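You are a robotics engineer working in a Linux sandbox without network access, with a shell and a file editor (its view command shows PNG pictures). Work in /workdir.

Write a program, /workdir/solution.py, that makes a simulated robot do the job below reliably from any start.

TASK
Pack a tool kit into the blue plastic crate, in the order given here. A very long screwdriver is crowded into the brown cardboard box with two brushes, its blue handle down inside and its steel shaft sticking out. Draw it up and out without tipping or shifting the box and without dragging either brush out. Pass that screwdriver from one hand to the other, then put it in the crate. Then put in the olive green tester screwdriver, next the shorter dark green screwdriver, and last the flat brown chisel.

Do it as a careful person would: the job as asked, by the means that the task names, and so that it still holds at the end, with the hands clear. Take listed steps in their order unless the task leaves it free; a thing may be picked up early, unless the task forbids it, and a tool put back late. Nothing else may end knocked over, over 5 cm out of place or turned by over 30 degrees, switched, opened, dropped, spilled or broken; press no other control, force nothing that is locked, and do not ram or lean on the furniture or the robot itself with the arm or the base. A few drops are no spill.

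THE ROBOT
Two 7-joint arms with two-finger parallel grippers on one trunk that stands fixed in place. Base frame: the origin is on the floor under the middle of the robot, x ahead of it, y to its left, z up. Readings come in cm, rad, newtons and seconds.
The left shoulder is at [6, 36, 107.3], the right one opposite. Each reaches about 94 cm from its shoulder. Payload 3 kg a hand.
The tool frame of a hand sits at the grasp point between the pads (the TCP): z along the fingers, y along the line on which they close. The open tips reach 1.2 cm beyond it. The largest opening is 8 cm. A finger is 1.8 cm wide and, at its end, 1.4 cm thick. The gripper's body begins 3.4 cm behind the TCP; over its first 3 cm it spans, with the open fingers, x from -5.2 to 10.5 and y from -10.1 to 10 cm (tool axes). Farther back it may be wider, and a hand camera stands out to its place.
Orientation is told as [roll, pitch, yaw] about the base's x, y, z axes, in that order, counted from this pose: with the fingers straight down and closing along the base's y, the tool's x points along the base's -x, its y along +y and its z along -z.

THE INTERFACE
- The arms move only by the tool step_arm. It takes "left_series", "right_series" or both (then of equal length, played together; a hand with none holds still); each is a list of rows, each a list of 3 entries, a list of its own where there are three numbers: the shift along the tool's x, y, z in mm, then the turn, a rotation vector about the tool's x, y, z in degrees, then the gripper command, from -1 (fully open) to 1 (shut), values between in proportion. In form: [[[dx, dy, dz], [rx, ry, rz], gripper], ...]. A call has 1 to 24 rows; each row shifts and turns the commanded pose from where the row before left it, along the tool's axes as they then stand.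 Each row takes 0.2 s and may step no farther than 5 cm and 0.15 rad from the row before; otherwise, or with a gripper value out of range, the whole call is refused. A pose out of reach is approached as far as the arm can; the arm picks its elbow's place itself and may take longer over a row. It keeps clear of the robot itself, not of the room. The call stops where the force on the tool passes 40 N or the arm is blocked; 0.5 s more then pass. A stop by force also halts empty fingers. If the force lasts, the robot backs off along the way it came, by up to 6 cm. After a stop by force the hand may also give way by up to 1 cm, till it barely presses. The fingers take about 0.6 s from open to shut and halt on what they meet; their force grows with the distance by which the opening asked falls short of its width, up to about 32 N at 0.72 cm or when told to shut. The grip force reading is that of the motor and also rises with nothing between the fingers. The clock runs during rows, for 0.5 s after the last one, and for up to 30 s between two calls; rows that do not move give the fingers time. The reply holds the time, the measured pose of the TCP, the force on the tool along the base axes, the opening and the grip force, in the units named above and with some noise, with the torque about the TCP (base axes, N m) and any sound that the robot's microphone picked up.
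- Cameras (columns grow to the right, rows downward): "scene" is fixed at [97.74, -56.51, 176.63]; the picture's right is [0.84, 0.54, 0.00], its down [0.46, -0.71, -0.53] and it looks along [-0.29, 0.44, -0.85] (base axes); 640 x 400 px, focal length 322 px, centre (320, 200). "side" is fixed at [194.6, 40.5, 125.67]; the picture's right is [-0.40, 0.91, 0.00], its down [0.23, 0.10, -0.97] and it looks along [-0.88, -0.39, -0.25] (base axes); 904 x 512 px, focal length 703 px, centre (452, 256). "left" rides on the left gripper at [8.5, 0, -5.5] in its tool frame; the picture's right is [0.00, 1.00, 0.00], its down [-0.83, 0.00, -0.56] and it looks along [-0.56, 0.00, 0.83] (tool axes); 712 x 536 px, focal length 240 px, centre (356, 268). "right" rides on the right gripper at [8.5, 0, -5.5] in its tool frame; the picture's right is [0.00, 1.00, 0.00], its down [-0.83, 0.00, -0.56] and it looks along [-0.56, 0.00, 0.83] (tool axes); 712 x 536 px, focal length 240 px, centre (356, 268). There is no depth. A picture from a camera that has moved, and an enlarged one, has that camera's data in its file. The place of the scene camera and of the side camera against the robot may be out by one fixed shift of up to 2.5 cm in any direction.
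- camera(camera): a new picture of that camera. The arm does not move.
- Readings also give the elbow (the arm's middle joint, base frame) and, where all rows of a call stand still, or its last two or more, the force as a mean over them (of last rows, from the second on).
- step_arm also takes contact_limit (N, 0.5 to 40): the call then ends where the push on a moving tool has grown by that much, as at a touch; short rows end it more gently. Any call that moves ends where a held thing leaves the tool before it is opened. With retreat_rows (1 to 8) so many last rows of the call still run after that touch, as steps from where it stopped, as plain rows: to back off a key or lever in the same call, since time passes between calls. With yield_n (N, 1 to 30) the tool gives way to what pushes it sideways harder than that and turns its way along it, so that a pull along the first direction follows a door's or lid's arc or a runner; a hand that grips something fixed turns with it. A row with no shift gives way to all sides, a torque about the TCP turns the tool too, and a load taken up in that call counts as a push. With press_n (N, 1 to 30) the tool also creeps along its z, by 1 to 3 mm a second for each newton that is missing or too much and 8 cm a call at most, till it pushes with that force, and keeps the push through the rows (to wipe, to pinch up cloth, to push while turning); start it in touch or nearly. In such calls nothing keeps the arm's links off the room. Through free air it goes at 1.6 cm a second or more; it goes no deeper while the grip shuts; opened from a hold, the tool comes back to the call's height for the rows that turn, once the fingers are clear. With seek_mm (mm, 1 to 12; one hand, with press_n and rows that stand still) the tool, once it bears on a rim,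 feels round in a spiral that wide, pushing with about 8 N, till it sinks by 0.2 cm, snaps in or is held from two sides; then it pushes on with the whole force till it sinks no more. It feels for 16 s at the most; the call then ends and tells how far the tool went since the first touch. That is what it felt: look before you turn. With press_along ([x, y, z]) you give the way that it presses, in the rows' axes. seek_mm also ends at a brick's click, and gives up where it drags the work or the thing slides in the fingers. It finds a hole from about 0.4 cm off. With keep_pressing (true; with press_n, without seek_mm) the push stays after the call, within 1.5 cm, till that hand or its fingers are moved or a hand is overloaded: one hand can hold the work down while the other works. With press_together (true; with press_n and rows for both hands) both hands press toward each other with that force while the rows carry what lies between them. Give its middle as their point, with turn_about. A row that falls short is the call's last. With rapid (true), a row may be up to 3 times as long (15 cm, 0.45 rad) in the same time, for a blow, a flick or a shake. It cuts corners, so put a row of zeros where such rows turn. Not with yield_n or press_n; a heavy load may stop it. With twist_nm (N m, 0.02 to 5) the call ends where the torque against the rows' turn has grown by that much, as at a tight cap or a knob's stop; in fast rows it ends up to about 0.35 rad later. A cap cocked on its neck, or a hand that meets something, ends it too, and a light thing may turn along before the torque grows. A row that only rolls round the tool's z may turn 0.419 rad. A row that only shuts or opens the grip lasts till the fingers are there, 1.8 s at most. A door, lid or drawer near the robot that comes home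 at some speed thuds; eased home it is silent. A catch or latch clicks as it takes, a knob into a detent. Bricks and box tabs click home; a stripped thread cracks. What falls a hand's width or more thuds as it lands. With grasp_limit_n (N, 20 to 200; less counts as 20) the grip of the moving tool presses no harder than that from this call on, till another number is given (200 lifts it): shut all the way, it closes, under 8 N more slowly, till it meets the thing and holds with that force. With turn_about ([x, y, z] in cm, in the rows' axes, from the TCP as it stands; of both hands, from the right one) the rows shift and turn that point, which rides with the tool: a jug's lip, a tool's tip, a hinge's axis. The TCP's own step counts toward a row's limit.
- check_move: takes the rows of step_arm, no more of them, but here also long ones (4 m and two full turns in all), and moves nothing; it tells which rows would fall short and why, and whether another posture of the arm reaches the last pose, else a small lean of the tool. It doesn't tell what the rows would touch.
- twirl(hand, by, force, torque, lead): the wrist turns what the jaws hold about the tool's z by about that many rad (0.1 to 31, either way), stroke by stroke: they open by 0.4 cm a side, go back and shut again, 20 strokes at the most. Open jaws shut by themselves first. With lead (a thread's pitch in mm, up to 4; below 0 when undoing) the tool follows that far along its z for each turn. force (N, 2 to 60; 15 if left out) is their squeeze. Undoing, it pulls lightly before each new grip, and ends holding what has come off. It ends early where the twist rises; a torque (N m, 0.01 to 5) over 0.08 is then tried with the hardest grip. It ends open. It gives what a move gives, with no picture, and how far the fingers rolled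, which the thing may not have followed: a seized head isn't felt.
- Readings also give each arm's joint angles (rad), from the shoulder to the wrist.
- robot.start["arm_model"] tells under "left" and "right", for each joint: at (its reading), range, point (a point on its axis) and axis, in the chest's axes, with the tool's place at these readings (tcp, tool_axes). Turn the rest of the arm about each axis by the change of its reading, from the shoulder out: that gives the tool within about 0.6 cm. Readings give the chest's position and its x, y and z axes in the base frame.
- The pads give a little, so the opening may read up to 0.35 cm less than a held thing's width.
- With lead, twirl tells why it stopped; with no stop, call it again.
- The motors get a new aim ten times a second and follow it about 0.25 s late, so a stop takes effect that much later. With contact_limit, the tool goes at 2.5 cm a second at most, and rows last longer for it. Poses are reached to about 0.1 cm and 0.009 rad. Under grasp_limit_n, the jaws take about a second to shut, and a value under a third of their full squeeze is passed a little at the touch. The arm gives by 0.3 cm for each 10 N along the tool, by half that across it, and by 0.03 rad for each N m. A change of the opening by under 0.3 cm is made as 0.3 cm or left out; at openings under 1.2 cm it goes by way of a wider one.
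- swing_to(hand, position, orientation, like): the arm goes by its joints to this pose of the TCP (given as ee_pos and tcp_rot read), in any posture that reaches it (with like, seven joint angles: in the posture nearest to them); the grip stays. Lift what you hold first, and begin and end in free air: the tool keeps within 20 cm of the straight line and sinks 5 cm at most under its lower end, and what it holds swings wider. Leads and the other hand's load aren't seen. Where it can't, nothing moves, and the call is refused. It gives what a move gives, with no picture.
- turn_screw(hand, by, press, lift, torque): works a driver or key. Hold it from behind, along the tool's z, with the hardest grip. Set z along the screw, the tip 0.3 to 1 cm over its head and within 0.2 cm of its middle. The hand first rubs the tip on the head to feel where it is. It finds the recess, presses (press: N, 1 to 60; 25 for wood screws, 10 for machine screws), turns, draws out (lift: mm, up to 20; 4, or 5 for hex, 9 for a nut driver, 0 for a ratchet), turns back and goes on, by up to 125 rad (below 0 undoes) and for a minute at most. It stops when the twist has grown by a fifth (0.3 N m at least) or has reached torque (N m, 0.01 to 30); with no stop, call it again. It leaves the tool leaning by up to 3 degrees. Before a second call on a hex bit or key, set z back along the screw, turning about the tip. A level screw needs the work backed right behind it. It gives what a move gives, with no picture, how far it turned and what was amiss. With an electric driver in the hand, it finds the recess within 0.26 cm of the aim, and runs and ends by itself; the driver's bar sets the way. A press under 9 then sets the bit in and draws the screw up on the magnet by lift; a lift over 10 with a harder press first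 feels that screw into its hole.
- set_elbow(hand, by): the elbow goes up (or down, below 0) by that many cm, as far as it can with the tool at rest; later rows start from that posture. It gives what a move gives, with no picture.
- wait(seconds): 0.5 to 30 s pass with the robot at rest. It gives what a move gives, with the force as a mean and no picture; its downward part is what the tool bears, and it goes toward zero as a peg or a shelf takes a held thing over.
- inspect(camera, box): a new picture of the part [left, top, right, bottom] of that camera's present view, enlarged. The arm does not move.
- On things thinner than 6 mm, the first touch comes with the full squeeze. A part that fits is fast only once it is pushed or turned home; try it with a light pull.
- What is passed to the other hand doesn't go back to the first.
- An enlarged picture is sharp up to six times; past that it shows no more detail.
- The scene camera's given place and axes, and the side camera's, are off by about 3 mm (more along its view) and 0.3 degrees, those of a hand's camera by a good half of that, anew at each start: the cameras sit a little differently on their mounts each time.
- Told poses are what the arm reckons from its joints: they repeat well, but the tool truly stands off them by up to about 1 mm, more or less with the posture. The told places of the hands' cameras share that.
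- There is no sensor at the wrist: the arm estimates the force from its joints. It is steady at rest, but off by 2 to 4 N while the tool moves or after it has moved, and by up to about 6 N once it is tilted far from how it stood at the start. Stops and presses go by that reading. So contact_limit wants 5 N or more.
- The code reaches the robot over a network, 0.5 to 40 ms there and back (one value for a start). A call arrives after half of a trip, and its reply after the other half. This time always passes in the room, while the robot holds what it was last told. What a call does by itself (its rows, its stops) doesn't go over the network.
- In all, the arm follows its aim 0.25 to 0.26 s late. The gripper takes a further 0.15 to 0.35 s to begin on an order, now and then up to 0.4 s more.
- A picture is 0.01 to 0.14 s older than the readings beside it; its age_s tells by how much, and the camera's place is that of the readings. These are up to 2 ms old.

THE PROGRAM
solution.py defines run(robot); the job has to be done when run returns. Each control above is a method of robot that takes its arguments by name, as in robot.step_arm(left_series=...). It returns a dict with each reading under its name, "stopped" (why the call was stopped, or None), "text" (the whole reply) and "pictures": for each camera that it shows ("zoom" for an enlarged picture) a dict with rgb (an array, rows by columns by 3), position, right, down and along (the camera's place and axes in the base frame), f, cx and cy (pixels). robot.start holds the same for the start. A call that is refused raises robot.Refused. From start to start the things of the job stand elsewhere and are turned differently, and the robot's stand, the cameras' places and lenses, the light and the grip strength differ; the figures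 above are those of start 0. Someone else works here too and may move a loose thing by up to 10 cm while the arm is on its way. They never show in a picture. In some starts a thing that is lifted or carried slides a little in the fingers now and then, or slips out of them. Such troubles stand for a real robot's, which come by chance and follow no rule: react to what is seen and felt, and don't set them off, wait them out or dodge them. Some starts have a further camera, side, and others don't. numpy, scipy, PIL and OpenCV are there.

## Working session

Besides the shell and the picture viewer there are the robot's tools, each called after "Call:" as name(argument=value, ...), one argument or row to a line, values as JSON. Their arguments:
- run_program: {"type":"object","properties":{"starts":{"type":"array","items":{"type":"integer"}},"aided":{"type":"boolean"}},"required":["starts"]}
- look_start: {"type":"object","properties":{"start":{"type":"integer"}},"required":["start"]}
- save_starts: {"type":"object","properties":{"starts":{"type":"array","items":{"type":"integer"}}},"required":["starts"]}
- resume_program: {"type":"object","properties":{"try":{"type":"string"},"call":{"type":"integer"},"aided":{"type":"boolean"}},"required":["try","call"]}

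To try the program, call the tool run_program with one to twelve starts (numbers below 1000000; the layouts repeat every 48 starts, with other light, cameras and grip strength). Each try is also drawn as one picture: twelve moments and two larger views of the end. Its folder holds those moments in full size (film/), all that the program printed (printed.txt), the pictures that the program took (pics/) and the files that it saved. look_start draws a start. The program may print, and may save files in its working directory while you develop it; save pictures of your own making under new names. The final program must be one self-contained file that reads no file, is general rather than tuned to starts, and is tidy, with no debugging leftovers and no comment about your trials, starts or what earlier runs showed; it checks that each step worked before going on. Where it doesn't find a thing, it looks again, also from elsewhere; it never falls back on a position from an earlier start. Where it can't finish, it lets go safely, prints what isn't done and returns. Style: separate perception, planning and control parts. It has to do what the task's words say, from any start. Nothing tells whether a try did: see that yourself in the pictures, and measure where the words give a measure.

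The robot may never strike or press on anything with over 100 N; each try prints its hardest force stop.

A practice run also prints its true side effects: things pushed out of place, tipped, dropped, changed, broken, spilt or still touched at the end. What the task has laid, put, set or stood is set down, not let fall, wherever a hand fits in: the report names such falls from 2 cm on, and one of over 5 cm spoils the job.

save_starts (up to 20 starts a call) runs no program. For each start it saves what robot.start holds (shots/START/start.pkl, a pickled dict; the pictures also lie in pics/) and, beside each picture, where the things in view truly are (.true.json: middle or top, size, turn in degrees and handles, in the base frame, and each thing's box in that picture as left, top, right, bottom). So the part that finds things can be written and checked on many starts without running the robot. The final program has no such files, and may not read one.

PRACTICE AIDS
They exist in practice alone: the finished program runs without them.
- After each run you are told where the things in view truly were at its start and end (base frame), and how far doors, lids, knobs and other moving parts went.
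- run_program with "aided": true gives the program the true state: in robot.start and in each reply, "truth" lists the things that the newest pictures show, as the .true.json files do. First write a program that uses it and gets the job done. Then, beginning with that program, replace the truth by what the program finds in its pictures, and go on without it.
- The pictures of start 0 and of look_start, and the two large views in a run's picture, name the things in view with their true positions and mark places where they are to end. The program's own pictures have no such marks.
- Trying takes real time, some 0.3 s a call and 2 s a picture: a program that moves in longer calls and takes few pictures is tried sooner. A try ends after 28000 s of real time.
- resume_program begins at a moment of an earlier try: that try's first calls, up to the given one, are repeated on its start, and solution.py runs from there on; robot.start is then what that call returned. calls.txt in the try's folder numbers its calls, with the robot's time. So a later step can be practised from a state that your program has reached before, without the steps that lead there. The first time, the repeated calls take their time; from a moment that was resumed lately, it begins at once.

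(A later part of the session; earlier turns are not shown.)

```bash
cd /workdir && cat src/a_models.py
```

```text
"""Packs a tool kit into the blue crate with two arms.

Parts: geometry and models, perception, planning, control, and the job itself.
Lengths are in cm, angles in rad, poses are 4x4 matrices in the base frame.
"""
import itertools
from contextlib import suppress
from dataclasses import dataclass, replace

import cv2
import numpy as np
from scipy import ndimage, spatial
from scipy.sparse import csgraph
from scipy.spatial.transform import Rotation

# =============================================================================
# Geometry and models
# =============================================================================

EX, EY, EZ = np.eye(3)
FINGERS_DOWN = np.diag([-1.0, 1.0, -1.0])
OTHER = {"left": "right", "right": "left"}
SIDE = {"left": 1.0, "right": -1.0}

CRATE_SIZE = np.array([40.0, 30.0, 17.0])
CRATE_WALL = 1.9
CRATE_FLOOR = 1.2
BOX_SIZE = np.array([17.0, 13.0, 15.0])

FULL_OPENING = 8.0
TIP_REACH = 1.2
PAD_HALF_WIDTH = 0.9
PAD_THICKNESS = 1.4
CAMERA_PLACE = np.array([8.5, 0.0, -5.5])
CAMERA_AIM = np.array([-0.56, 0.0, 0.83])


class Setback(Exception):
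    """A step did not work; the job may look again and retry it."""


class Halt(Exception):
    """The job cannot go on."""


def dot(a, b):
    return np.einsum("...k,...k->...", a, b)[..., None]


def unit(v):
    return v / np.maximum(np.sqrt(dot(v, v)), 1e-9)


def wrap(angle):
    return (angle + np.pi) % (2 * np.pi) - np.pi


def spin(axis, angle=1.0):
    """Rotation matrices about an axis, or from rotation vectors."""
    vec = np.asarray(axis, float) * np.asarray(angle, float)[..., None]
    return Rotation.from_rotvec(vec.reshape(-1, 3)).as_matrix().reshape(vec.shape + (3,))


def pose(rot=np.eye(3), pos=(0.0, 0.0, 0.0)):
    rot, pos = np.asarray(rot, float), np.asarray(pos, float)
    out = np.zeros(np.broadcast_shapes(rot.shape[:-2], pos.shape[:-1]) + (4, 4))
    out[..., :3, :3], out[..., :3, 3], out[..., 3, 3] = rot, pos, 1.0
    return out


def shifted(T, by):
    return pose(T[..., :3, :3], T[..., :3, 3] + by)


def inverse(T):
    return np.linalg.inv(T)


def carry(T, points):
    """Points (m, 3) of the frame(s) T, told in the outer frame."""
    return points @ np.swapaxes(T[..., :3, :3], -1, -2) + T[..., None, :3, 3]


def heading(T):
    return np.arctan2(T[..., 1, 0], T[..., 0, 0])


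def gap(A, B):
    """Distance and angle between two poses."""
    turn = Rotation.from_matrix(A[:3, :3].T @ B[:3, :3]).magnitude()
    return np.linalg.norm(A[:3, 3] - B[:3, 3]), turn


def hand_pose(pos, yaw=0.0, pitch=0.0):
    return pose(spin(EZ, yaw) @ spin(EY, pitch) @ FINGERS_DOWN, pos)


def coordinates(T):
    """A hand's pose as position, tilt (two numbers) and yaw; paths are straight in these."""
    tilt = unit(np.cross(-EZ, T[:3, 2])) * np.arccos(np.clip(-T[2, 2], -1, 1))
    return np.r_[T[:3, 3], tilt[:2], heading(spin(-tilt) @ T[:3, :3] @ FINGERS_DOWN)]


def from_coordinates(c):
    return pose(spin(c[..., [3, 4, 5]] * (1, 1, 0)) @ spin(EZ, c[..., 5]) @ FINGERS_DOWN, c[..., :3])


def leg_size(a, b):
    """The distance and, at most, the angle between two sets of coordinates."""
    step = b - a
    turn = np.linalg.norm(step[..., 3:5], axis=-1) + np.abs(step[..., 5])
    return np.stack([np.linalg.norm(step[..., :3], axis=-1), turn], -1)


def combinations(*axes):
    """Every combination of the values, as one flat array for each axis."""
    return [g.ravel() for g in np.meshgrid(*axes, indexing="ij")]


def corners(low, high):
    return np.array(list(itertools.product(*zip(low, high))), float)


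def chain(a, b, radius, step=None):
    """Balls (x, y, z, radius) that fill a rod from a to b."""
    a, b = np.asarray(a, float), np.asarray(b, float)
    count = int(np.ceil(np.linalg.norm(b - a) / (step or max(radius, 0.8)))) + 1
    return np.c_[np.linspace(a, b, count), np.full(count, radius)]


def finger_balls():
    """The shut fingers, in the tool frame."""
    balls = []
    for side, x in itertools.product((-1, 1), (-0.3, 0.3)):
        balls.append(chain((x, side * 0.7, 0.5), (x, side * 0.7, -0.6), 0.7, 1.1))
        balls.append(chain((x, side * 1.4, -1.5), (x, side * 1.9, -3.0), 0.8, 1.6))
    return np.vstack(balls)


def palm_balls():
    """The gripper's body, its camera and the flange, in the tool frame."""
    balls = [chain((0, -8, z), (0, 8, z), 2.3) for z in (-5.8, -8.2, -10.6)]
    balls += [chain((0, -4, z), (0, 4, z), 3.1) for z in (-6.7, -9.0)]
    for x in (-1.0, 1.0):
        balls.append(chain((x, -9, -4.6), (x, 9, -4.6), 1.2, 1.5))
        for y in (-1.0, 1.0):
            balls.append(chain((x, 9.1 * y, -6.0), (x, 9.1 * y, -11.7), 1.2, 1.5))
        balls.append(chain((-4.2, x, -5.3), (-4.2, x, -7.6), 1.05))
    balls.append(chain((8.7, 0, -5.8), (8.8, 0, -6.4), 2.0))
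    balls.append(chain((7.0, 0, -7.2), (3.0, 0, -9.2), 0.9, 1.5))
    balls.append(chain((0, -6.8, -13), (0, 6.8, -13), 2.7))
    balls.append(chain((0, 0, -13.2), (0, 0, -24), 4.7, 2.7))
    return np.vstack(balls)


FINGERS = len(finger_balls())
HAND = np.vstack([finger_balls(), palm_balls()])


def hand_balls(opening):
    """The fingers, then the palm, in the tool frame."""
    spread = np.zeros(HAND.shape)
    spread[:FINGERS, 1] = np.sign(HAND[:FINGERS, 1]) / 2
    return HAND + spread * np.asarray(opening)[..., None, None]


def place_balls(T, balls):
    """Balls (m, 4) of the frame(s) T, told in the outer frame."""
    mapping = np.zeros(T.shape[:-2] + (5, 4))
    mapping[..., [0, 1, 2, 4], :3], mapping[..., 3, 3] = np.swapaxes(T[..., :3, :], -1, -2), 1.0
    return np.concatenate([balls, np.ones_like(balls[..., :1])], -1) @ mapping


def fingertip_depth(rot, opening):
    """How far the fingertips reach below the TCP when the hand is turned by rot."""
    x, y, z = np.moveaxis(rot[..., 2, :], -1, 0)
    return PAD_HALF_WIDTH * np.abs(x) + (opening / 2 + PAD_THICKNESS) * np.abs(y) - TIP_REACH * z


class Arm:
    """The posture that an arm takes, with its elbow up, for poses of its hand."""
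    FOLDED = 34.0
    ELBOW = -4

    def __init__(self, hand, model, chest):
        points = carry(chest, np.array(model["point"]))
        axes = np.array(model["axis"]) @ chest[:3, :3].T
        tcp = chest @ pose(np.array(model["tool_axes"]).T, model["tcp"])
        self.inward = SIDE[hand]
        self.shoulder, elbow, wrist = points[[1, 3, 4]]
        self.upper, self.fore = np.linalg.norm([elbow - self.shoulder, wrist - elbow], axis=1)
        self.crank = np.arccos(abs(unit(wrist - elbow) @ axes[4]))
        x, y, z = (wrist - tcp[:3, 3]) @ tcp[:3, :3]
        self.back, self.aside = -z, np.hypot(x, y)
        low, high = model["range"][6]
        way = np.sign(axes[6] @ tcp[:3, 2])
        self.roll_middle = np.arctan2(y, x) - way * ((low + high) / 2 - model["at"][6])
        self.roll_range = (high - low) / 2

    def posture(self, T):
        """The balls of the arm, and how far it is from the limits of reach, roll and wrist (cm)."""
        z = T[..., :3, 2]
        neck = T[..., :3, 3] - z * self.back
        forearm = line = unit(neck - self.shoulder)
        flex = np.inf
        for _ in range(4):
            lead = forearm + 0.1 * line
            offset = unit(z * dot(lead, z) - lead)
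            wrist = neck + offset * self.aside
            span = np.linalg.norm(wrist - self.shoulder, axis=-1, keepdims=True)
            line = (wrist - self.shoulder) / span
            up = unit(EZ - line * line[..., 2:])
            bend = np.arccos(np.clip((self.fore ** 2 + span ** 2 - self.upper ** 2) / (2 * self.fore * span), -1, 1))
            forearm = line * np.cos(bend + self.crank) - up * np.sin(bend + self.crank)
            flex = np.minimum(flex, dot(np.cross(z, forearm), np.cross(line, up)))
        elbow = wrist - self.fore * (line * np.cos(bend) - up * np.sin(bend))
        hinge = np.cross(offset, z)
        bulge = hinge * self.inward
        roll = np.arctan2(dot(offset, T[..., :3, 1]), dot(offset, T[..., :3, 0]))
        limits = np.concatenate([np.minimum(2 * (self.upper + self.fore - span), (span - self.FOLDED) / 4),
                                 10 * (self.roll_range - np.abs(wrap(roll - self.roll_middle))) - 1.5,
                                 10 * flex - 2.3], -1)
        rods = ((neck, wrist, 4.8, 4), (wrist - bulge * 0.8, wrist + bulge * 8, 4.9, 5),
                (wrist + bulge * 8 - forearm * 4, wrist + bulge * 5 - forearm * 18, 4.7, 4),
                (wrist - forearm * 20, wrist - forearm * 34, 6.2, 4), (elbow, self.shoulder, 9.0, 4))
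        centres = np.concatenate([np.linspace(a, np.broadcast_to(b, a.shape), n, axis=-2) for a, b, _, n in rods], -2)
        radii = np.concatenate([np.full(n, radius) for _, _, radius, n in rods])
        return np.concatenate([centres, np.broadcast_to(radii[:, None], centres.shape[:-1] + (1,))], -1), limits

    def body(self, T, opening=FULL_OPENING):
        """The balls of the hand and the arm."""
        return np.concatenate([place_balls(T, hand_balls(opening)), self.posture(T)[0]], -2)


@dataclass(frozen=True)
class Tool:
    """A tool of the kit. Its frame sits on its axis at the butt, x toward the tip."""
    name: str
    colour: str
    profile: tuple      # (distance from the butt, half width)
    handle: float       # length of the coloured part
    lying: float        # height of the butt's axis when the tool lies
    slope: float        # dip of the axis toward the tip when it lies
    balance: float      # distance of the centre of mass from the butt
    grips: tuple        # stretches (from, to, width) at which it may be held
    flat: bool = False

    @property
    def length(self):
        return self.profile[-1][0]

    def radius(self, s):
        return np.interp(s, *zip(*self.profile))

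    def grip_near(self, s):
        """The nearest place to s at which the tool may be held, and its width there."""
        start, end, width = np.array(self.grips).T
        stretch = np.searchsorted((end[:-1] + start[1:]) / 2, s)
        return np.clip(s, start[stretch], end[stretch]), width[stretch]

    def imbalance(self, s):
        """A cost for holding the tool at s; far from its centre of mass it sags between the fingers."""
        lever = np.abs(s - self.balance)
        return 4 * (lever / self.length) ** 2 + (lever / 9) ** 4

    def distance(self, T, points):
        """Signed distance of points to the tool at the pose T."""
        x, y, z = local_axes(points, T)
        s = np.clip(x, 0, self.length)
        return np.sqrt((x - s) ** 2 + y * y + z * z) - self.radius(s)

    def balls(self):
        s = np.linspace(0, self.length, int(self.length / 0.9))
        r = np.full_like(s, self.lying) if self.flat else self.radius(s)
        s = np.clip(s, r, self.length - r)
        offsets = (-1, 1) if self.flat else (0,)
        return np.vstack([np.c_[s, k * (self.radius(s) - r), 0 * s, r] for k in offsets])

    def lying_at(self, middle, yaw, level):
        """The pose of the tool lying on a level with its middle over (x, y)."""
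        rot = spin(EZ, yaw) @ spin(EY, self.slope)
        butt = np.asarray(middle)[..., :2] - rot[..., :2, 0] * self.length / 2
        return pose(rot, np.concatenate([butt, np.full_like(butt[..., :1], level + self.lying)], -1))

    def point(self, T, s=None):
        """The point of the axis at s from the butt; the middle if s is left out."""
        s = self.length / 2 if s is None else np.asarray(s)[..., None]
        return T[..., :3, 3] + T[..., :3, 0] * s


LONG = Tool("long screwdriver", "blue",
            ((0, 1.05), (0.5, 1.52), (1.3, 1.52), (2.0, 1.15), (6.8, 1.55), (7.9, 1.05),
             (8.9, 1.2), (9.4, 0.95), (9.8, 0.7), (9.9, 0.33), (36.8, 0.33)),
            9.4, 1.65, 0.035, 11.0, ((2.4, 5.9, 2.9), (12.0, 28.0, 0.65)))
TESTER = Tool("tester screwdriver", "olive",
              ((0, 0.42), (0.3, 0.68), (4.6, 0.7), (5.2, 0.46), (5.9, 0.56), (6.4, 0.3),
               (6.5, 0.18), (11.8, 0.18)), 6.4, 0.71, 0.0, 4.0, ((1.5, 4.2, 1.35),))
SHORT = Tool("short screwdriver", "green",
             ((0, 0.45), (0.3, 0.72), (4.0, 0.76), (4.6, 0.5), (5.2, 0.62), (5.6, 0.35),
              (5.7, 0.17), (10.2, 0.17)), 5.6, 0.76, 0.0, 3.3, ((1.4, 3.6, 1.45),))
CHISEL = Tool("chisel", "brown", ((0, 1.05), (10.2, 1.05)), 10.2, 0.55, 0.0, 5.1,
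              ((3.0, 7.2, 2.15),), flat=True)
KIT = (LONG, TESTER, SHORT, CHISEL)


@dataclass
class Hold:
    """A tool in a hand; grip is the tool's pose in the hand's frame."""
    hand: str
    tool: Tool
    grip: np.ndarray

    @property
    def place(self):
        """How far from the butt the fingers hold the tool."""
        return -dot(self.grip[..., :3, 3], self.grip[..., :3, 0])[..., 0]

    @property
    def width(self):
        return self.tool.grip_near(self.place)[1]

    @property
    def lever(self):
        """How far the tool's farther end is from the fingers."""
        return np.maximum(self.place, self.tool.length - self.place)

    def balls(self, tcp, swing=0.0):
        """The tool's balls, swollen by what a swing about the fingers would sweep."""
        balls = place_balls(tcp @ self.grip, self.tool.balls())
        if swing:
            balls[..., 3] += swing * np.linalg.norm(balls[..., :3] - tcp[..., None, :3, 3], axis=-1)
        return balls

    def ends(self):
        return self.tool.point(self.grip, [0, self.tool.length])


def local_axes(points, T):
    """The x, y and z of points in the frame T."""
    local = T[:3, :3].T @ points.reshape(-1, 3).T - (T[:3, 3] @ T[:3, :3])[:, None]
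    return local.astype(np.float32).reshape((3,) + points.shape[:-1])


def corner_distance(a, b):
    """Signed distance to the region in which two signed distances are both negative."""
    return np.sqrt(np.maximum(a, 0) ** 2 + np.maximum(b, 0) ** 2) + np.minimum(np.maximum(a, b), 0)


def block_distance(points, T, size, wall=np.inf):
    """Signed distance to a block that stands on the origin of T, or to its four walls."""
    x, y, z = local_axes(points, T)
    x, y = np.abs(x) - float(size[0] / 2), np.abs(y) - float(size[1] / 2)
    return corner_distance(np.maximum(corner_distance(x, y), -np.maximum(x, y) - wall), z - float(size[2]))


def within(points, T, size, margin=0.0):
    """Whether points lie over the footprint of a block."""
    x, y, _ = local_axes(points, T)
    return (np.abs(x) < size[0] / 2 + margin) & (np.abs(y) < size[1] / 2 + margin)


class Room:
    """What is known of the bench and of the things on it."""
    CELL = 0.6

    def __init__(self, level, outline, crate, box, clutter):
        self.level, self.outline, self.crate, self.box, self.clutter = level, outline, crate, box, clutter
        self.tools = {}
        self.origin = np.array([*outline.min(0) - 5, level])
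        shape = np.ceil(np.array([*np.ptp(outline, axis=0) + 10, 50]) / self.CELL).astype(int)
        free = np.ones(shape, bool)
        cells = np.round((clutter - self.origin) / self.CELL).astype(int)
        free[tuple(cells[((cells > 0) & (cells < shape - 1)).all(1)].T)] = False
        self.field = np.full(shape, 99, np.float32)
        if not free.all():
            self.field[:] = ndimage.distance_transform_edt(free, self.CELL)

    def distance(self, points):
        """Distance to the crate's walls, the box and the clutter."""
        cells = (local_axes(points, pose(pos=self.origin)) / self.CELL + 0.5).astype(int)
        out = np.minimum(self.field.take(np.ravel_multi_index(cells, self.field.shape, mode="clip")),
                         block_distance(points, self.crate, CRATE_SIZE, CRATE_WALL))
        if self.box is not None:
            out = np.minimum(out, block_distance(points, self.box, BOX_SIZE))
        return out

    def relevel(self, by):
        """Raises the bench with all that is on it."""
        self.level += by
        self.origin[2] += by
        for T in (self.crate, self.box, *self.tools.values()):
            if T is not None:
                T[2, 3] += by

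    def move_crate(self, T):
        """Puts the crate at a new pose, with the tools that are in it."""
        for tool, lying in self.tools.items():
            if self.in_crate(tool.point(lying)):
                self.tools[tool] = T @ inverse(self.crate) @ lying
        self.crate = T

    def tool_distance(self, points, but):
        """Distance to the tools that lie about, all but one."""
        out = np.full(points.shape[:-1], 99.0)
        for tool, T in self.tools.items():
            if tool is not but:
                out = np.minimum(out, tool.distance(T, points))
        return out

    def in_crate(self, points):
        return within(points, self.crate, CRATE_SIZE, -CRATE_WALL / 2)

    def floor(self, points):
        """Height of the surface under the points."""
        return self.level + CRATE_FLOOR * self.in_crate(points)

    def inland(self, points):
        """How far the points lie inside the bench's edge."""
        edges = unit(np.roll(self.outline, -1, 0) - self.outline)
        normals = np.c_[-edges[:, 1], edges[:, 0]]
        return (points[..., :2] @ normals.T - (self.outline * normals).sum(1)).min(-1)
```

```bash
cd /workdir && cat src/b_perception.py
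```

```text
# =============================================================================
# Perception
# =============================================================================

def ramp(x, low, high):
    return np.clip((x - low) / (high - low), 0, 1)


def sample(image, pixels):
    """Bilinear values of an image at pixels (..., 2)."""
    grid = pixels.reshape(pixels.shape[0], -1, 2).astype(np.float32)
    values = cv2.remap(image, grid, None, cv2.INTER_LINEAR, borderMode=cv2.BORDER_CONSTANT)
    return values.reshape(pixels.shape[:-1] + image.shape[2:])


def chroma(log_rgb):
    """Green against magenta, and blue against red, of logarithmic RGB values (..., 3)."""
    r, g, b = np.moveaxis(log_rgb, -1, 0)
    return 2 * g - r - b, b - r


def colour_match(log_rgb, name):
    """How well white-balanced logarithmic RGB values fit a colour, from 0 to 1."""
    green, blue = chroma(log_rgb)
    if name == "blue":
        return ramp(blue, 0.22, 0.45) * ramp(green, 0.05, -0.08)
    if name == "deep blue":
        return ramp(blue, 0.78, 1.04)
    if name == "green":
        return ramp(green, 0.08, 0.24) * ramp(blue, 0.05, 0.17)
    if name == "olive":
        return ramp(green, 0.08, 0.2) * ramp(blue, 0.19, 0.07)
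    return ramp(green, -0.06, 0.0) * ramp(green, 0.2, 0.12) * ramp(blue, 0.02, -0.08)


def colour_cast(view):
    """A camera's tint, taken from the grey surfaces that fill most of a wide view."""
    tints = np.c_[chroma(view.log[::4, ::4][view.clear[::4, ::4] > 0])]
    grey = np.array([0.05, -0.2])
    for radius in (0.35, 0.25, 0.15, 0.12, 0.12):
        distances = np.linalg.norm(tints - grey, axis=1)
        grey = np.median(tints[distances <= max(radius, np.percentile(distances, 5))], axis=0)
    return np.array([-grey[1], grey[0], grey[1]], np.float32) / 2


class View:
    """A picture with its camera, and a mask of the pixels that the robot does not hide."""

    def __init__(self, picture, cast=0.0):
        self.rgb = np.asarray(picture["rgb"])
        self.eye = np.asarray(picture["position"], float)
        self.focal = float(picture["f"])
        lens = [[self.focal, 0, picture["cx"] - 0.5], [0, self.focal, picture["cy"] - 0.5], [0, 0, 1]]
        self.matrix = np.array(lens) @ np.array([picture[k] for k in ("right", "down", "along")])
        self.size = self.rgb.shape[1::-1]
        self.log = np.log(cv2.GaussianBlur(self.rgb.astype(np.float32), (0, 0), 0.7) + 12) - cast
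        self.clear = np.ones(self.rgb.shape[:2], np.float32)

    def project(self, points):
        p = (points - self.eye) @ self.matrix.T
        return p[..., :2] / np.maximum(p[..., 2:], 0.05)

    def depth(self, points):
        return (points - self.eye) @ self.matrix[2]

    def homography(self, z):
        """Maps (x, y) on the level z to pixels."""
        return self.matrix @ np.array([[1, 0, -self.eye[0]], [0, 1, -self.eye[1]], [0, 0, z - self.eye[2]]])

    def blank_solid(self, mask, points):
        """Clears from a mask what the convex solid with these corners covers."""
        a, b = (points[k] for k in np.triu_indices(len(points), 1))
        da, db = self.depth(a) - 0.5, self.depth(b) - 0.5
        cut = da * db < 0
        crossings = a[cut] + (b - a)[cut] * (da[cut] / (da - db)[cut])[:, None]
        ahead = np.vstack([points[self.depth(points) >= 0.5], crossings])
        if len(ahead) > 2:
            pixels = np.clip(self.project(ahead), -2e4, 2e4).astype(np.int32)
            cv2.fillConvexPoly(mask, cv2.convexHull(pixels), 0)

    def blank_balls(self, mask, balls):
        balls = balls[self.depth(balls[:, :3]) > balls[:, 3]]
        rays = balls[:, :3] - self.eye
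        depths = self.depth(balls[:, :3])
        radii = self.focal * balls[:, 3] * np.linalg.norm(rays, axis=1) / depths ** 2
        for (u, v), radius in zip(self.project(balls[:, :3]), radii):
            if abs(u) < 4000 and abs(v) < 4000 and radius < 1500:
                cv2.circle(mask, (int(u), int(v)), int(radius) + 1, 0, -1)

    def blank_hand(self, tcp, opening):
        """Masks the hand that carries this camera."""
        self.blank_solid(self.clear, carry(tcp, corners((-2.2, -10.2, -6), (2.2, 10.2, -3.4))))
        for side in (-1, 1):
            y = opening / 2
            pad = corners((-1.05, y - 0.15, -0.7), (1.05, y + 1.55, 1.3))
            root = corners((-1.2, y + 0.9, -3.6), (1.2, y + 2.8, -2.2))
            for solid in (pad, np.vstack([pad[::2], root])):
                self.blank_solid(self.clear, carry(tcp, solid * (1, side, 1)))

    def open_to_bench(self, room):
        """The mask of pixels in which neither robot, walls, box nor clutter hide the bench."""
        mask = self.clear.copy()
        high = CRATE_SIZE * (0.5, 0.5, 1)
        for axis, side in itertools.product((0, 1), (-1, 1)):
            low = -high * (1, 1, 0)
            low[axis] = high[axis] - CRATE_WALL
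            self.blank_solid(mask, carry(room.crate, corners(low, high) * (side, side, 1)))
        if room.box is not None:
            high = BOX_SIZE * (0.5, 0.5, 1)
            self.blank_solid(mask, carry(room.box, corners(-high * (1, 1, 0), high)))
        points = room.clutter[::1 + len(room.clutter) // 6000]
        self.blank_balls(mask, np.c_[points, np.full(len(points), 0.5)])
        return mask


class Chart:
    """A grid of square cells on a level; rows run along y, columns along x."""

    def __init__(self, low, high, cell):
        self.low, self.cell = np.asarray(low, float), cell
        self.size = tuple(np.ceil((np.asarray(high) - low) / cell).astype(int))

    def warp(self, view, image, z):
        to_level = [[self.cell, 0, self.low[0]], [0, self.cell, self.low[1]], [0, 0, 1]]
        out = cv2.warpPerspective(image, view.homography(z) @ to_level, self.size,
                                  flags=cv2.INTER_LINEAR | cv2.WARP_INVERSE_MAP)
        out[view.depth(self.points(z)) < 1] = 0
        return out

    def points(self, z):
        rows, columns = np.indices(self.size[::-1])
        return np.dstack([self.place(np.dstack([columns, rows])), np.full(rows.shape, z)])

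    def place(self, cells):
        return self.low + np.asarray(cells) * self.cell

    def count(self, points):
        cells = np.round((points[:, :2] - self.low) / self.cell).astype(int)
        cells = cells[((cells >= 0) & (cells < self.size)).all(1)]
        counts = np.zeros(self.size[::-1], np.float32)
        np.add.at(counts, (cells[:, 1], cells[:, 0]), 1)
        return counts

    def mean_over(self, image, offsets):
        """For each cell, the mean of an image at the given (x, y) offsets from it."""
        reach = int(np.abs(offsets).max() / self.cell) + 2
        kernel = Chart((-reach * self.cell,) * 2, ((reach + 0.5) * self.cell,) * 2, self.cell).count(offsets)
        return cv2.filter2D(image, -1, kernel / kernel.sum(), borderType=cv2.BORDER_CONSTANT)


def rectangle_sides(length, width, yaw, step=0.2):
    """Points along the two long and the two short sides of a rectangle."""
    rot = spin(EZ, yaw)[:2, :2]
    along, across = (np.arange(step / 2, d, step) - d / 2 for d in (length, width))
    sides = [np.c_[along, np.full_like(along, k * width / 2)] for k in (-1, 1)]
    sides += [np.c_[np.full_like(across, k * length / 2), across] for k in (-1, 1)]
    return [side @ rot.T for side in sides]


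# ---- depth ------------------------------------------------------------------

def stereo_cloud(centre, around, planes=96):
    """Points and their colours, from a view and four views shifted crosswise round it."""
    def detail(view):
        return view.log - cv2.GaussianBlur(view.log, (0, 0), 4)

    def window(image):
        return cv2.blur(cv2.transform(image, np.ones((1, 3), np.float32)), (7, 7))

    nearness = np.linspace(1 / (centre.eye[2] + 30), 1 / 15, planes)
    own = detail(centre)
    own_power = window(own * own) + 3e-4
    layers = [np.dstack([detail(view), view.clear]) for view in around]
    agreement = np.empty((planes,) + centre.clear.shape, np.float16)
    for k, z in enumerate(centre.eye[2] - 1 / nearness):
        scores = []
        for view, layer in zip(around, layers):
            moved = cv2.warpPerspective(layer, view.homography(z) @ inverse(centre.homography(z)),
                                        centre.size, flags=cv2.INTER_LINEAR | cv2.WARP_INVERSE_MAP)
            seen = cv2.cvtColor(moved, cv2.COLOR_RGBA2RGB)
            score = 2 * window(own * seen) / (own_power + window(seen * seen))
            scores.append(np.where(moved[..., 3] > 0.99, score, -1))
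        agreement[k] = (np.maximum(scores[0], scores[2]) + np.maximum(scores[1], scores[3])) / 2
    peak = np.clip(agreement.argmax(0), 1, planes - 2)
    below, best, above = (np.take_along_axis(agreement, peak[None] + d, 0)[0].astype(float) for d in (-1, 0, 1))
    plane = peak + np.clip(0.5 * (below - above) / np.minimum(below - 2 * best + above, -1e-6), -0.5, 0.5)
    rival = np.full(best.shape, -1.0)
    for k in range(planes):
        rival = np.maximum(rival, np.where(np.abs(peak - k) > 3, agreement[k], -1))
    sure = (best > 0.65) & (best - rival > 0.12) & (peak < planes - 2) & (centre.clear > 0)
    patches = np.where(sure, plane * 16, -16).astype(np.int16)
    cv2.filterSpeckles(patches, -16, 60, 12)
    v, u = np.nonzero(patches > 0)
    rays = np.c_[u, v, np.ones(len(u))] @ inverse(centre.matrix).T
    drop = 1 / np.interp(plane[v, u], np.arange(planes), nearness)
    downward = rays[:, 2] < -0.25 * np.linalg.norm(rays, axis=1)
    points = centre.eye + rays * (drop / np.maximum(-rays[:, 2], 1e-3))[:, None]
    return points[downward], centre.log[v, u][downward]


def find_bench(points):
    """The bench's level and its outline, counter-clockwise."""
    counts, edges = np.histogram(points[:, 2], np.arange(40, 105, 0.5))
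    level = edges[ndimage.uniform_filter1d(counts, 3).argmax()]
    for _ in range(3):
        level = np.median(points[np.abs(points[:, 2] - level) < 1.2, 2])
    chart = Chart((20, -80), (125, 80), 1.0)
    filled = chart.count(points[np.abs(points[:, 2] - level) < 1.0]) > 3
    labels, _ = ndimage.label(ndimage.binary_dilation(filled, iterations=2))
    filled &= np.bincount(labels[filled], minlength=labels.max() + 1)[labels] > 60
    if filled.sum() < 200:
        raise Setback("the bench was not found")
    cells = np.argwhere(filled)[:, ::-1].astype(np.int32)
    return level, chart.place(cv2.convexHull(cells, clockwise=False)[:, 0])


def find_rim(points, length, width):
    """Middle, yaw and covered share of the rectangle that runs best through the points."""
    chart = Chart((30, -70), (135, 75), 0.25)
    filled = np.minimum(cv2.GaussianBlur(np.minimum(chart.count(points), 2), (0, 0), 1.3), 0.8) / 0.8
    best = (-1.0, None, None)
    for yaw in np.radians(np.arange(0, 180, 1.5)):
        score = chart.mean_over(filled, np.vstack(rectangle_sides(length, width, yaw)))
        score -= 0.5 * chart.mean_over(filled, np.vstack(rectangle_sides(length + 3, width + 3, yaw)))
        _, top, _, cell = cv2.minMaxLoc(score)
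        if top > best[0]:
            best = (top, chart.place(cell), yaw)
    return best


def find_clutter(points, level, crate, box):
    """Points that fill all else that stands on the bench or reaches over it."""
    points = points[(points[:, 2] > level + 2.8) & (points[:, 2] < level + 45)]
    points = points[block_distance(points, crate, CRATE_SIZE) > 2.0]
    if box is not None:
        points = points[block_distance(points, box, BOX_SIZE) > 1.3]
    cells, counts = np.unique(np.round(points / Room.CELL).astype(int), axis=0, return_counts=True)
    cells = cells[counts > 1]
    if not len(cells):
        return np.empty((0, 3))
    index = tuple(((cells - cells.min(0)) // 2).T)
    grid = np.zeros(np.max(index, axis=1) + 1, bool)
    grid[index] = True
    group = ndimage.label(grid, np.ones((3, 3, 3)))[0][index]
    points = cells[np.bincount(group)[group] > 12] * Room.CELL
    overhanging = points[:, 2] > level + BOX_SIZE[2] - 3
    bottom = np.where(overhanging, points[:, 2] - 1.8, level)
    columns = [points[points[:, 2] - d >= bottom] - d * EZ for d in np.arange(0, BOX_SIZE[2], Room.CELL)]
    return np.unique(np.round(np.vstack(columns), 2), axis=0)


def build_room(points, colours, views):
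    """The room's model from a stereo cloud and the views that it came from."""
    level, outline = find_bench(points)
    height = points[:, 2] - level
    blue = colour_match(colours, "blue") > 0.5
    rim = blue & (np.abs(height - CRATE_SIZE[2] + 1) < 2.5)
    share, middle, yaw = find_rim(points[rim], *CRATE_SIZE[:2] - CRATE_WALL)
    if share < 0.25:
        raise Setback("the crate was not found")
    crate = pose(spin(EZ, yaw), (*middle, level))
    crate, share = fit_crate(views, crate)
    if not share > 0.3:
        raise Setback("the crate's outline does not fit")
    loose = ~(blue & within(points, crate, CRATE_SIZE, 4.0))
    handle = points[loose & blue & (height < 5)]
    if len(handle):
        loose &= (height > 5) | (spatial.cKDTree(handle).query(points, distance_upper_bound=2.0)[0] > 2.0)
    rim = loose & ~blue & (np.abs(height - BOX_SIZE[2] + 0.4) < 1.2)
    share, middle, yaw = find_rim(points[rim], *BOX_SIZE[:2] - 0.6)
    box = pose(spin(EZ, yaw), (*middle, level)) if share > 0.3 else None
    return Room(level, outline, crate, box, find_clutter(points[loose], level, crate, box))


# ---- outline fitting --------------------------------------------------------

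LEAST_SCORE, SURE_SCORE = 0.33, 0.45
STEPS = 41
MIDDLE = STEPS // 2


@dataclass
class Outline:
    """Points on a thing's outline as seen from one eye."""
    points: np.ndarray
    normals: np.ndarray
    parts: np.ndarray     # which side or end each point belongs to
    tinted: np.ndarray    # whether the thing's own colour lies just inside the point


def contrast(difference):
    return np.linalg.norm(difference, axis=-1) + 1.5 * np.std(difference, axis=-1)


def edge_profiles(view, mask, line, colour, reach):
    """How much each outline point looks like an edge at each shift along its normal,
    and whether the point is in view."""
    rays = line.points - view.eye
    half = np.maximum(0.9 * np.linalg.norm(rays, axis=1)[:, None] / view.focal, max(reach / 18, 0.05))
    tangents = unit(np.cross(line.normals, rays))[:, None]
    shifts = np.linspace(-reach, reach, STEPS)

    def look(image, across):
        places = line.points[:, None] + line.normals[:, None] * (shifts + across)[..., None]
        return sum(sample(image, view.project(places + tangents * d)) for d in (-0.15, 0, 0.15)) / 3

    step = contrast(look(view.log, -half) - look(view.log, half))
    edge = step / (step + 0.18)
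    if line.tinted.any():
        inner, outer = (colour_match(look(view.log, side * 1.6 * half), colour) for side in (-1, 1))
        edge = np.where(line.tinted[:, None], (edge + np.maximum(inner - outer, 0)) / 2, edge)
    clear = look(mask, 0 * half) > 0.99
    return edge * clear, clear[:, MIDDLE] & (view.depth(line.points) > 1)


def fit_outline(views, masks, outline, colour, T, pivot, freedoms, reaches):
    """Moves the pose T within its freedoms till its outline lies on the pictures' edges.

    A freedom is a shift and a turn about the pivot, sized to the range that is searched."""
    freedoms = np.asarray(freedoms, float)
    trials = np.random.default_rng(0).normal(0, 0.45, (1500, len(freedoms)))
    for reach in reaches:
        scale = reach / reaches[0]
        tables, slopes = [], []
        for view, mask in zip(views, masks):
            line = outline(T, view.eye)
            edge, seen = edge_profiles(view, mask, line, colour, reach)
            tables.append(edge[seen])
            slopes.append((np.c_[line.normals, np.cross(line.points - pivot, line.normals)] @ freedoms.T)[seen])
        table, slope = np.vstack(tables), np.vstack(slopes) * scale / reach * MIDDLE
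        table[:, [0, -1]] = 0
        best = np.zeros(len(freedoms))
        for spread in (1.0, 0.35, 0.12):
            tried = np.vstack([best, best + trials * spread])
            index = np.clip(np.rint(tried @ slope.T).astype(int) + MIDDLE, 0, STEPS - 1)
            total = table[np.arange(len(table)), index].sum(1)
            best = tried[np.argmax(total - 0.01 * total.max() * (tried ** 2).sum(1))]
        move = best * scale @ freedoms
        T = pose(spin(move[3:]), pivot + move[:3]) @ shifted(T, -pivot)
        pivot = pivot + move[:3]
    return T


def outline_match(views, masks, outline, colour, T, slack):
    """For each part of an outline that is in view, how far its edges stand out from
    their surroundings; and the share of the outline that the first view shows."""
    shifts = np.linspace(-1.2, 1.2, STEPS)
    parts, matches, shown = [], [], []
    for view, mask in zip(views, masks):
        line = outline(T, view.eye)
        edge, seen = edge_profiles(view, mask, line, colour, 1.2)
        match = edge[:, np.abs(shifts) < slack].max(1) - 0.7 * edge[:, shifts > slack + 0.4].mean(1)
        parts.append(line.parts[seen])
        matches.append(match[seen])
        shown.append(seen.mean())
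    parts, matches = np.concatenate(parts), np.concatenate(matches)
    return {k: matches[parts == k].mean() for k in np.unique(parts) if np.sum(parts == k) > 2}, shown[0]


def level_freedoms(T, along, across, turn):
    forward = spin(EZ, heading(T))
    return [np.r_[forward[:, 0] * along, 0, 0, 0], np.r_[forward[:, 1] * across, 0, 0, 0],
            np.r_[0, 0, 0, EZ * turn]]


def crate_outline(T, eye):
    """The crate's outer edges as they stand against the bench: the rim's, or the foot's."""
    local_eye = (eye - T[:3, 3]) @ T[:3, :3]
    points, normals = [], []
    for axis, side in itertools.product((0, 1), (-1, 1)):
        outward, along = np.eye(3)[axis] * side, np.eye(3)[1 - axis]
        half = CRATE_SIZE[axis] / 2
        if local_eye @ outward - half < 0.04 * (local_eye[2] - CRATE_SIZE[2]):
            middle = outward * half + EZ * (CRATE_SIZE[2] - 0.4)
        else:
            middle = outward * (half - 0.3) + 0.4 * EZ
        line = middle + np.linspace(-1, 1, 20)[:, None] * along * (CRATE_SIZE[1 - axis] / 2 - 3.5)
        across = unit(np.cross(along, line - local_eye))
        points.append(line)
        normals.append(across * np.sign(across @ outward)[:, None])
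    return Outline(carry(T, np.vstack(points)), np.vstack(normals) @ T[:3, :3].T,
                   np.repeat(np.arange(4), 20), np.ones(80, bool))


def crate_match(views, T):
    """How well the crate fits at T; 0 if too little of it is in view."""
    match, _ = outline_match(views, [view.clear for view in views], crate_outline, "blue", T, 0.55)
    ends, sides = ([m for k, m in match.items() if k // 2 == axis] for axis in (0, 1))
    return min(np.mean(ends), np.mean(sides)) if ends and sides else 0.0


def fit_crate(views, T, rise=0.0):
    """The crate's pose near T, its height free by rise, and how well it fits."""
    freedoms = level_freedoms(T, 2.0, 2.0, 0.08) + [np.r_[EZ * rise, 0, 0, 0]]
    T = fit_outline(views, [view.clear for view in views], crate_outline, "blue", T, T[:3, 3], freedoms, (2.0, 1.5))
    return T, crate_match(views, T)


def seek_crate(view, T, span, turn=0.0, rise=0.0):
    """The crate's pose within a span and a turn of T, and how well it fits."""
    shifts = np.linspace(-span, span, int(span) + 1)
    starts = [T @ pose(spin(EZ, yaw), (x, y, 0)) for x, y, yaw
              in zip(*combinations(shifts, shifts, np.linspace(-turn, turn, int(turn / 0.06) + 1)))]
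    starts.sort(key=lambda start: -crate_match([view], start))
    return max((fit_crate([view], start, rise) for start in starts[:12]), key=lambda fit: fit[1])


def end_on(eye, tool, T):
    """Whether an eye sees a tool's handle so nearly from one end that its place along the axis is lost."""
    return abs(unit(tool.point(T, tool.handle / 2) - eye) @ T[:3, 0]) > 0.8


def tool_outline(tool):
    """A function that gives a tool's outline. Its parts: the two sides, the ends, the shaft."""
    s = np.linspace(0.4, tool.handle - 0.3, 22)
    if not tool.flat:
        s = np.r_[s, np.linspace(tool.handle + 0.8, tool.length - 0.6, 10 + int(tool.length / 3))]
    widening = (tool.radius(s + 0.2) - tool.radius(s - 0.2)) / 0.4

    def outline(T, eye):
        axis = T[:3, 0]
        centres = tool.point(T, np.r_[s, 0, tool.handle]) + T[:3, 2] * tool.lying * tool.flat
        rays = unit(centres - eye)
        across = unit(np.cross(axis, rays))
        ahead = np.cross(rays, across)
        spoke = T[:3, 1] * np.sign(across @ T[:3, 1])[:, None] if tool.flat else across
        points, normals, parts = [], [], []
        for part, side in enumerate((-1, 1)):
            points.append(centres[:-2] + side * spoke[:-2] * tool.radius(s)[:, None])
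            normals.append(unit(side * across[:-2] - ahead[:-2] * widening[:, None]))
            parts.append(np.where(s < tool.handle, part, 3))
        for k, side, radius in ((-2, -1, tool.radius(0)), (-1, 1, tool.radius(tool.handle))):
            if end_on(eye, tool, T):
                continue
            bulge = 0 if tool.flat else radius * abs(rays[k] @ axis)
            spread = np.linspace(-0.6, 0.6, 6)[:, None] * spoke[k] * radius
            points.append(centres[k] + side * ahead[k] * bulge + spread)
            normals.append(np.tile(side * ahead[k], (6, 1)))
            parts.append(np.full(6, 2))
        parts = np.concatenate(parts)
        return Outline(np.vstack(points), np.vstack(normals), parts, (parts < 3) & (not tool.flat))

    return outline


@dataclass
class Sighting:
    pose: np.ndarray
    score: float      # how well the part in view fits
    shown: float      # the share of the outline that is in view


def fit_tool(views, masks, tool, T, freedoms, reaches, pivot):
    outline = tool_outline(tool)
    T = fit_outline(views, masks, outline, tool.colour, T, pivot, freedoms, reaches)
    match, shown = outline_match(views, masks, outline, tool.colour, T, 0.2)
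    if not match:
        return Sighting(T, 0.0, 0.0)
    spine = tool.point(T, np.linspace(0.1, 0.9, 12) * tool.handle)
    skin = np.vstack([spine + T[:3, 1] * k * tool.radius(2.0) for k in (-0.5, 0, 0.5)])
    tint = np.concatenate([colour_match(sample(view.log, view.project(skin)), tool.colour)
                           [sample(mask, view.project(skin)) > 0.99] for view, mask in zip(views, masks)])
    tint = ramp(tint.mean(), 0.3, 0.7) if len(tint) > 5 else 1.0
    return Sighting(T, tint * (np.mean(list(match.values())) + min(match.values())) / 2, shown)


def as_seen(tool, in_crate):
    """The tool with the colour that tells it from the ground that it lies on."""
    return replace(tool, colour="deep blue") if in_crate and tool.colour == "blue" else tool


def fit_lying(view, mask, room, tool, T):
    freedoms = level_freedoms(T, 0.0 if end_on(view.eye, tool, T) else 1.6, 1.0, 2.5 / tool.length)
    return fit_tool([view], [mask], as_seen(tool, room.in_crate(tool.point(T))), T, freedoms, (1.6, 0.8, 0.4),
                    tool.point(T, tool.handle / 2))


# ---- finding the tools ------------------------------------------------------

def handle_guesses(tool, view, mask, chart, z):
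    """Middles and headings of the tool, from patches of its handle's colour."""
    patch = chart.warp(view, colour_match(view.log, tool.colour) * mask, z) > 0.5
    patch = cv2.morphologyEx(patch.astype(np.uint8), cv2.MORPH_CLOSE, np.ones((3, 3)))
    patch = cv2.morphologyEx(patch, cv2.MORPH_OPEN, np.ones((3, 3)))
    count, labels, stats, _ = cv2.connectedComponentsWithStats(patch)
    share = stats[:, cv2.CC_STAT_AREA] * chart.cell ** 2 / (tool.handle * 2 * tool.radius(tool.handle / 2))
    fitting = [k for k in range(1, count) if 0.25 < share[k] < 2.5]
    for k in sorted(fitting, key=lambda k: abs(np.log(share[k])))[:3]:
        points = chart.place(np.argwhere(labels == k)[:, ::-1])
        axis = np.linalg.eigh(np.cov(points.T))[1][:, 1]
        for way in (axis, -axis):
            yield points.mean(0) + way * (tool.length - tool.handle) / 2, np.arctan2(way[1], way[0])


def bar_guesses(tool, view, mask, chart, z):
    """Middles and headings of the tool, from calm rectangles of its size with edges all round."""
    layers = np.dstack([chart.warp(view, view.log, z), chart.warp(view, mask, z)])
    length, half = int(tool.length / chart.cell), round(tool.radius(0) / chart.cell)
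    side = int(np.hypot(*chart.size))
    found = []
    for degrees in range(0, 180, 3):
        turn = cv2.getRotationMatrix2D((chart.size[0] / 2, chart.size[1] / 2), degrees, 1)
        turn[:, 2] += (side - np.array(chart.size)) / 2
        turned = cv2.warpAffine(layers, turn, (side, side))
        steps = []
        for axis, window in ((0, (5, 1)), (1, (1, 5))):
            smooth = cv2.blur(turned, window)
            before, after = np.roll(smooth, 1, axis), np.roll(smooth, -1, axis)
            step = np.sqrt(cv2.transform((after - before) ** 2, np.float32([[1, 1, 1, 0]])))
            steps.append(step / (step + 0.12) * (np.minimum(before[..., 3], after[..., 3]) > 0.99))
        lines, ends = cv2.blur(steps[0], (length, 1)), cv2.blur(steps[1], (1, 2 * half))
        ridge, ends = cv2.dilate(lines, np.ones((3, 1))), cv2.dilate(ends, np.ones((1, 3)))
        score = np.minimum(np.roll(ridge, half, 0), np.roll(ridge, -half, 0))
        score += 0.4 * np.minimum(np.roll(ends, length // 2, 1), np.roll(ends, -(length // 2), 1))
        score -= 0.5 * (ridge + np.roll(lines, 2 * half, 0) + np.roll(lines, -2 * half, 0))
        _, top, _, cell = cv2.minMaxLoc(score)
        found.append((top, chart.place(cv2.invertAffineTransform(turn) @ (*cell, 1)), np.radians(degrees)))
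    chosen = []
    for _, middle, yaw in sorted(found, key=lambda row: -row[0]):
        if len(chosen) < 5 and all(np.linalg.norm(middle - other) > 2.5 for other, _ in chosen):
            chosen.append((middle, yaw))
    return chosen


def search_chart(view, mask, room, centre, span):
    """A chart of the part of the bench within span of the centre that a view shows, or None."""
    coarse = Chart(np.asarray(centre[:2]) - span, np.asarray(centre[:2]) + span, 1.0)
    points = coarse.points(room.level)
    points = points[(coarse.warp(view, mask, room.level) > 0.99) & (room.inland(points) > -4)]
    return Chart(points.min(0)[:2] - 1, points.max(0)[:2] + 1, 0.15) if len(points) > 20 else None


def sight_tool(views, room, tool, centre, span):
    """Sightings of a tool that lies on the bench or in the crate, the best first."""
    sightings = []
    for view in views:
        mask = view.open_to_bench(room)
        chart = search_chart(view, mask, room, centre, span)
        if chart is None:
            continue
        guess = bar_guesses if tool.flat else handle_guesses
        z = room.floor(centre) + tool.lying * (1 + tool.flat)
        for looks in dict.fromkeys([tool, as_seen(tool, True)]):
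            for middle, yaw in guess(looks, view, mask, chart, z):
                T = tool.lying_at(middle, yaw, room.floor(np.r_[middle, 0]))
                if room.inland(middle) > -2 and not end_on(view.eye, tool, T):
                    sightings.append(fit_lying(view, mask, room, tool, T))
    spine = np.linspace(0, tool.handle, 7)
    sightings = [s for s in sightings
                 if s.shown > 0.4 and np.median(room.tool_distance(tool.point(s.pose, spine), tool)) > 0.2]
    return sorted(sightings, key=lambda s: -s.score * min(s.shown + 0.3, 1))


def sight_again(view, room, tool, T):
    """Sightings of a tool that is expected at T; the one there comes first if it is sure."""
    there = fit_lying(view, view.open_to_bench(room), room, tool, T)
    if there.score > SURE_SCORE and there.shown > 0.15:
        return [there]
    others = sight_tool([view], room, tool, tool.point(T), 17)
    return sorted(others + [there] * bool(there.shown > 0.15), key=lambda s: -s.score)


def sight_held(views, hold, tcp):
    """A sighting of a held tool that may have slid or swung between the fingers,
    from a view from the side and one from the hand that holds it."""
    tool, expected, closing = hold.tool, tcp @ hold.grip, tcp[:3, 1]
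    step = 1.6 / hold.lever
    slides, swings = combinations(np.arange(-2, 3) * 2.0, np.arange(-int(0.9 / step), int(0.9 / step) + 1) * step)
    oddness = np.hypot(slides / 2.5, swings / 0.25)
    best, best_merit = None, -np.inf
    for k in np.argsort(oddness):
        if best and best_merit > SURE_SCORE and oddness[k] > 0.6:
            break
        T = pose(spin(closing, swings[k]), tcp[:3, 3]) @ shifted(expected, expected[:3, 0] * slides[k] - tcp[:3, 3])
        freedoms = [np.r_[T[:3, 0] * 1.5, 0, 0, 0], np.r_[np.cross(T[:3, 0], closing) * 0.8, 0, 0, 0],
                    np.r_[0, 0, 0, closing * step], np.r_[0, 0, 0, np.cross(T[:3, 0], closing) * 0.1]]
        sighting = fit_tool(views, [view.clear for view in views], tool, T, freedoms, (1.5, 0.7, 0.4), tcp[:3, 3])
        merit = sighting.score * min(sighting.shown / 0.3, 1) - 0.02 * oddness[k]
        if merit > best_merit:
            best, best_merit = sighting, merit
    return best
```

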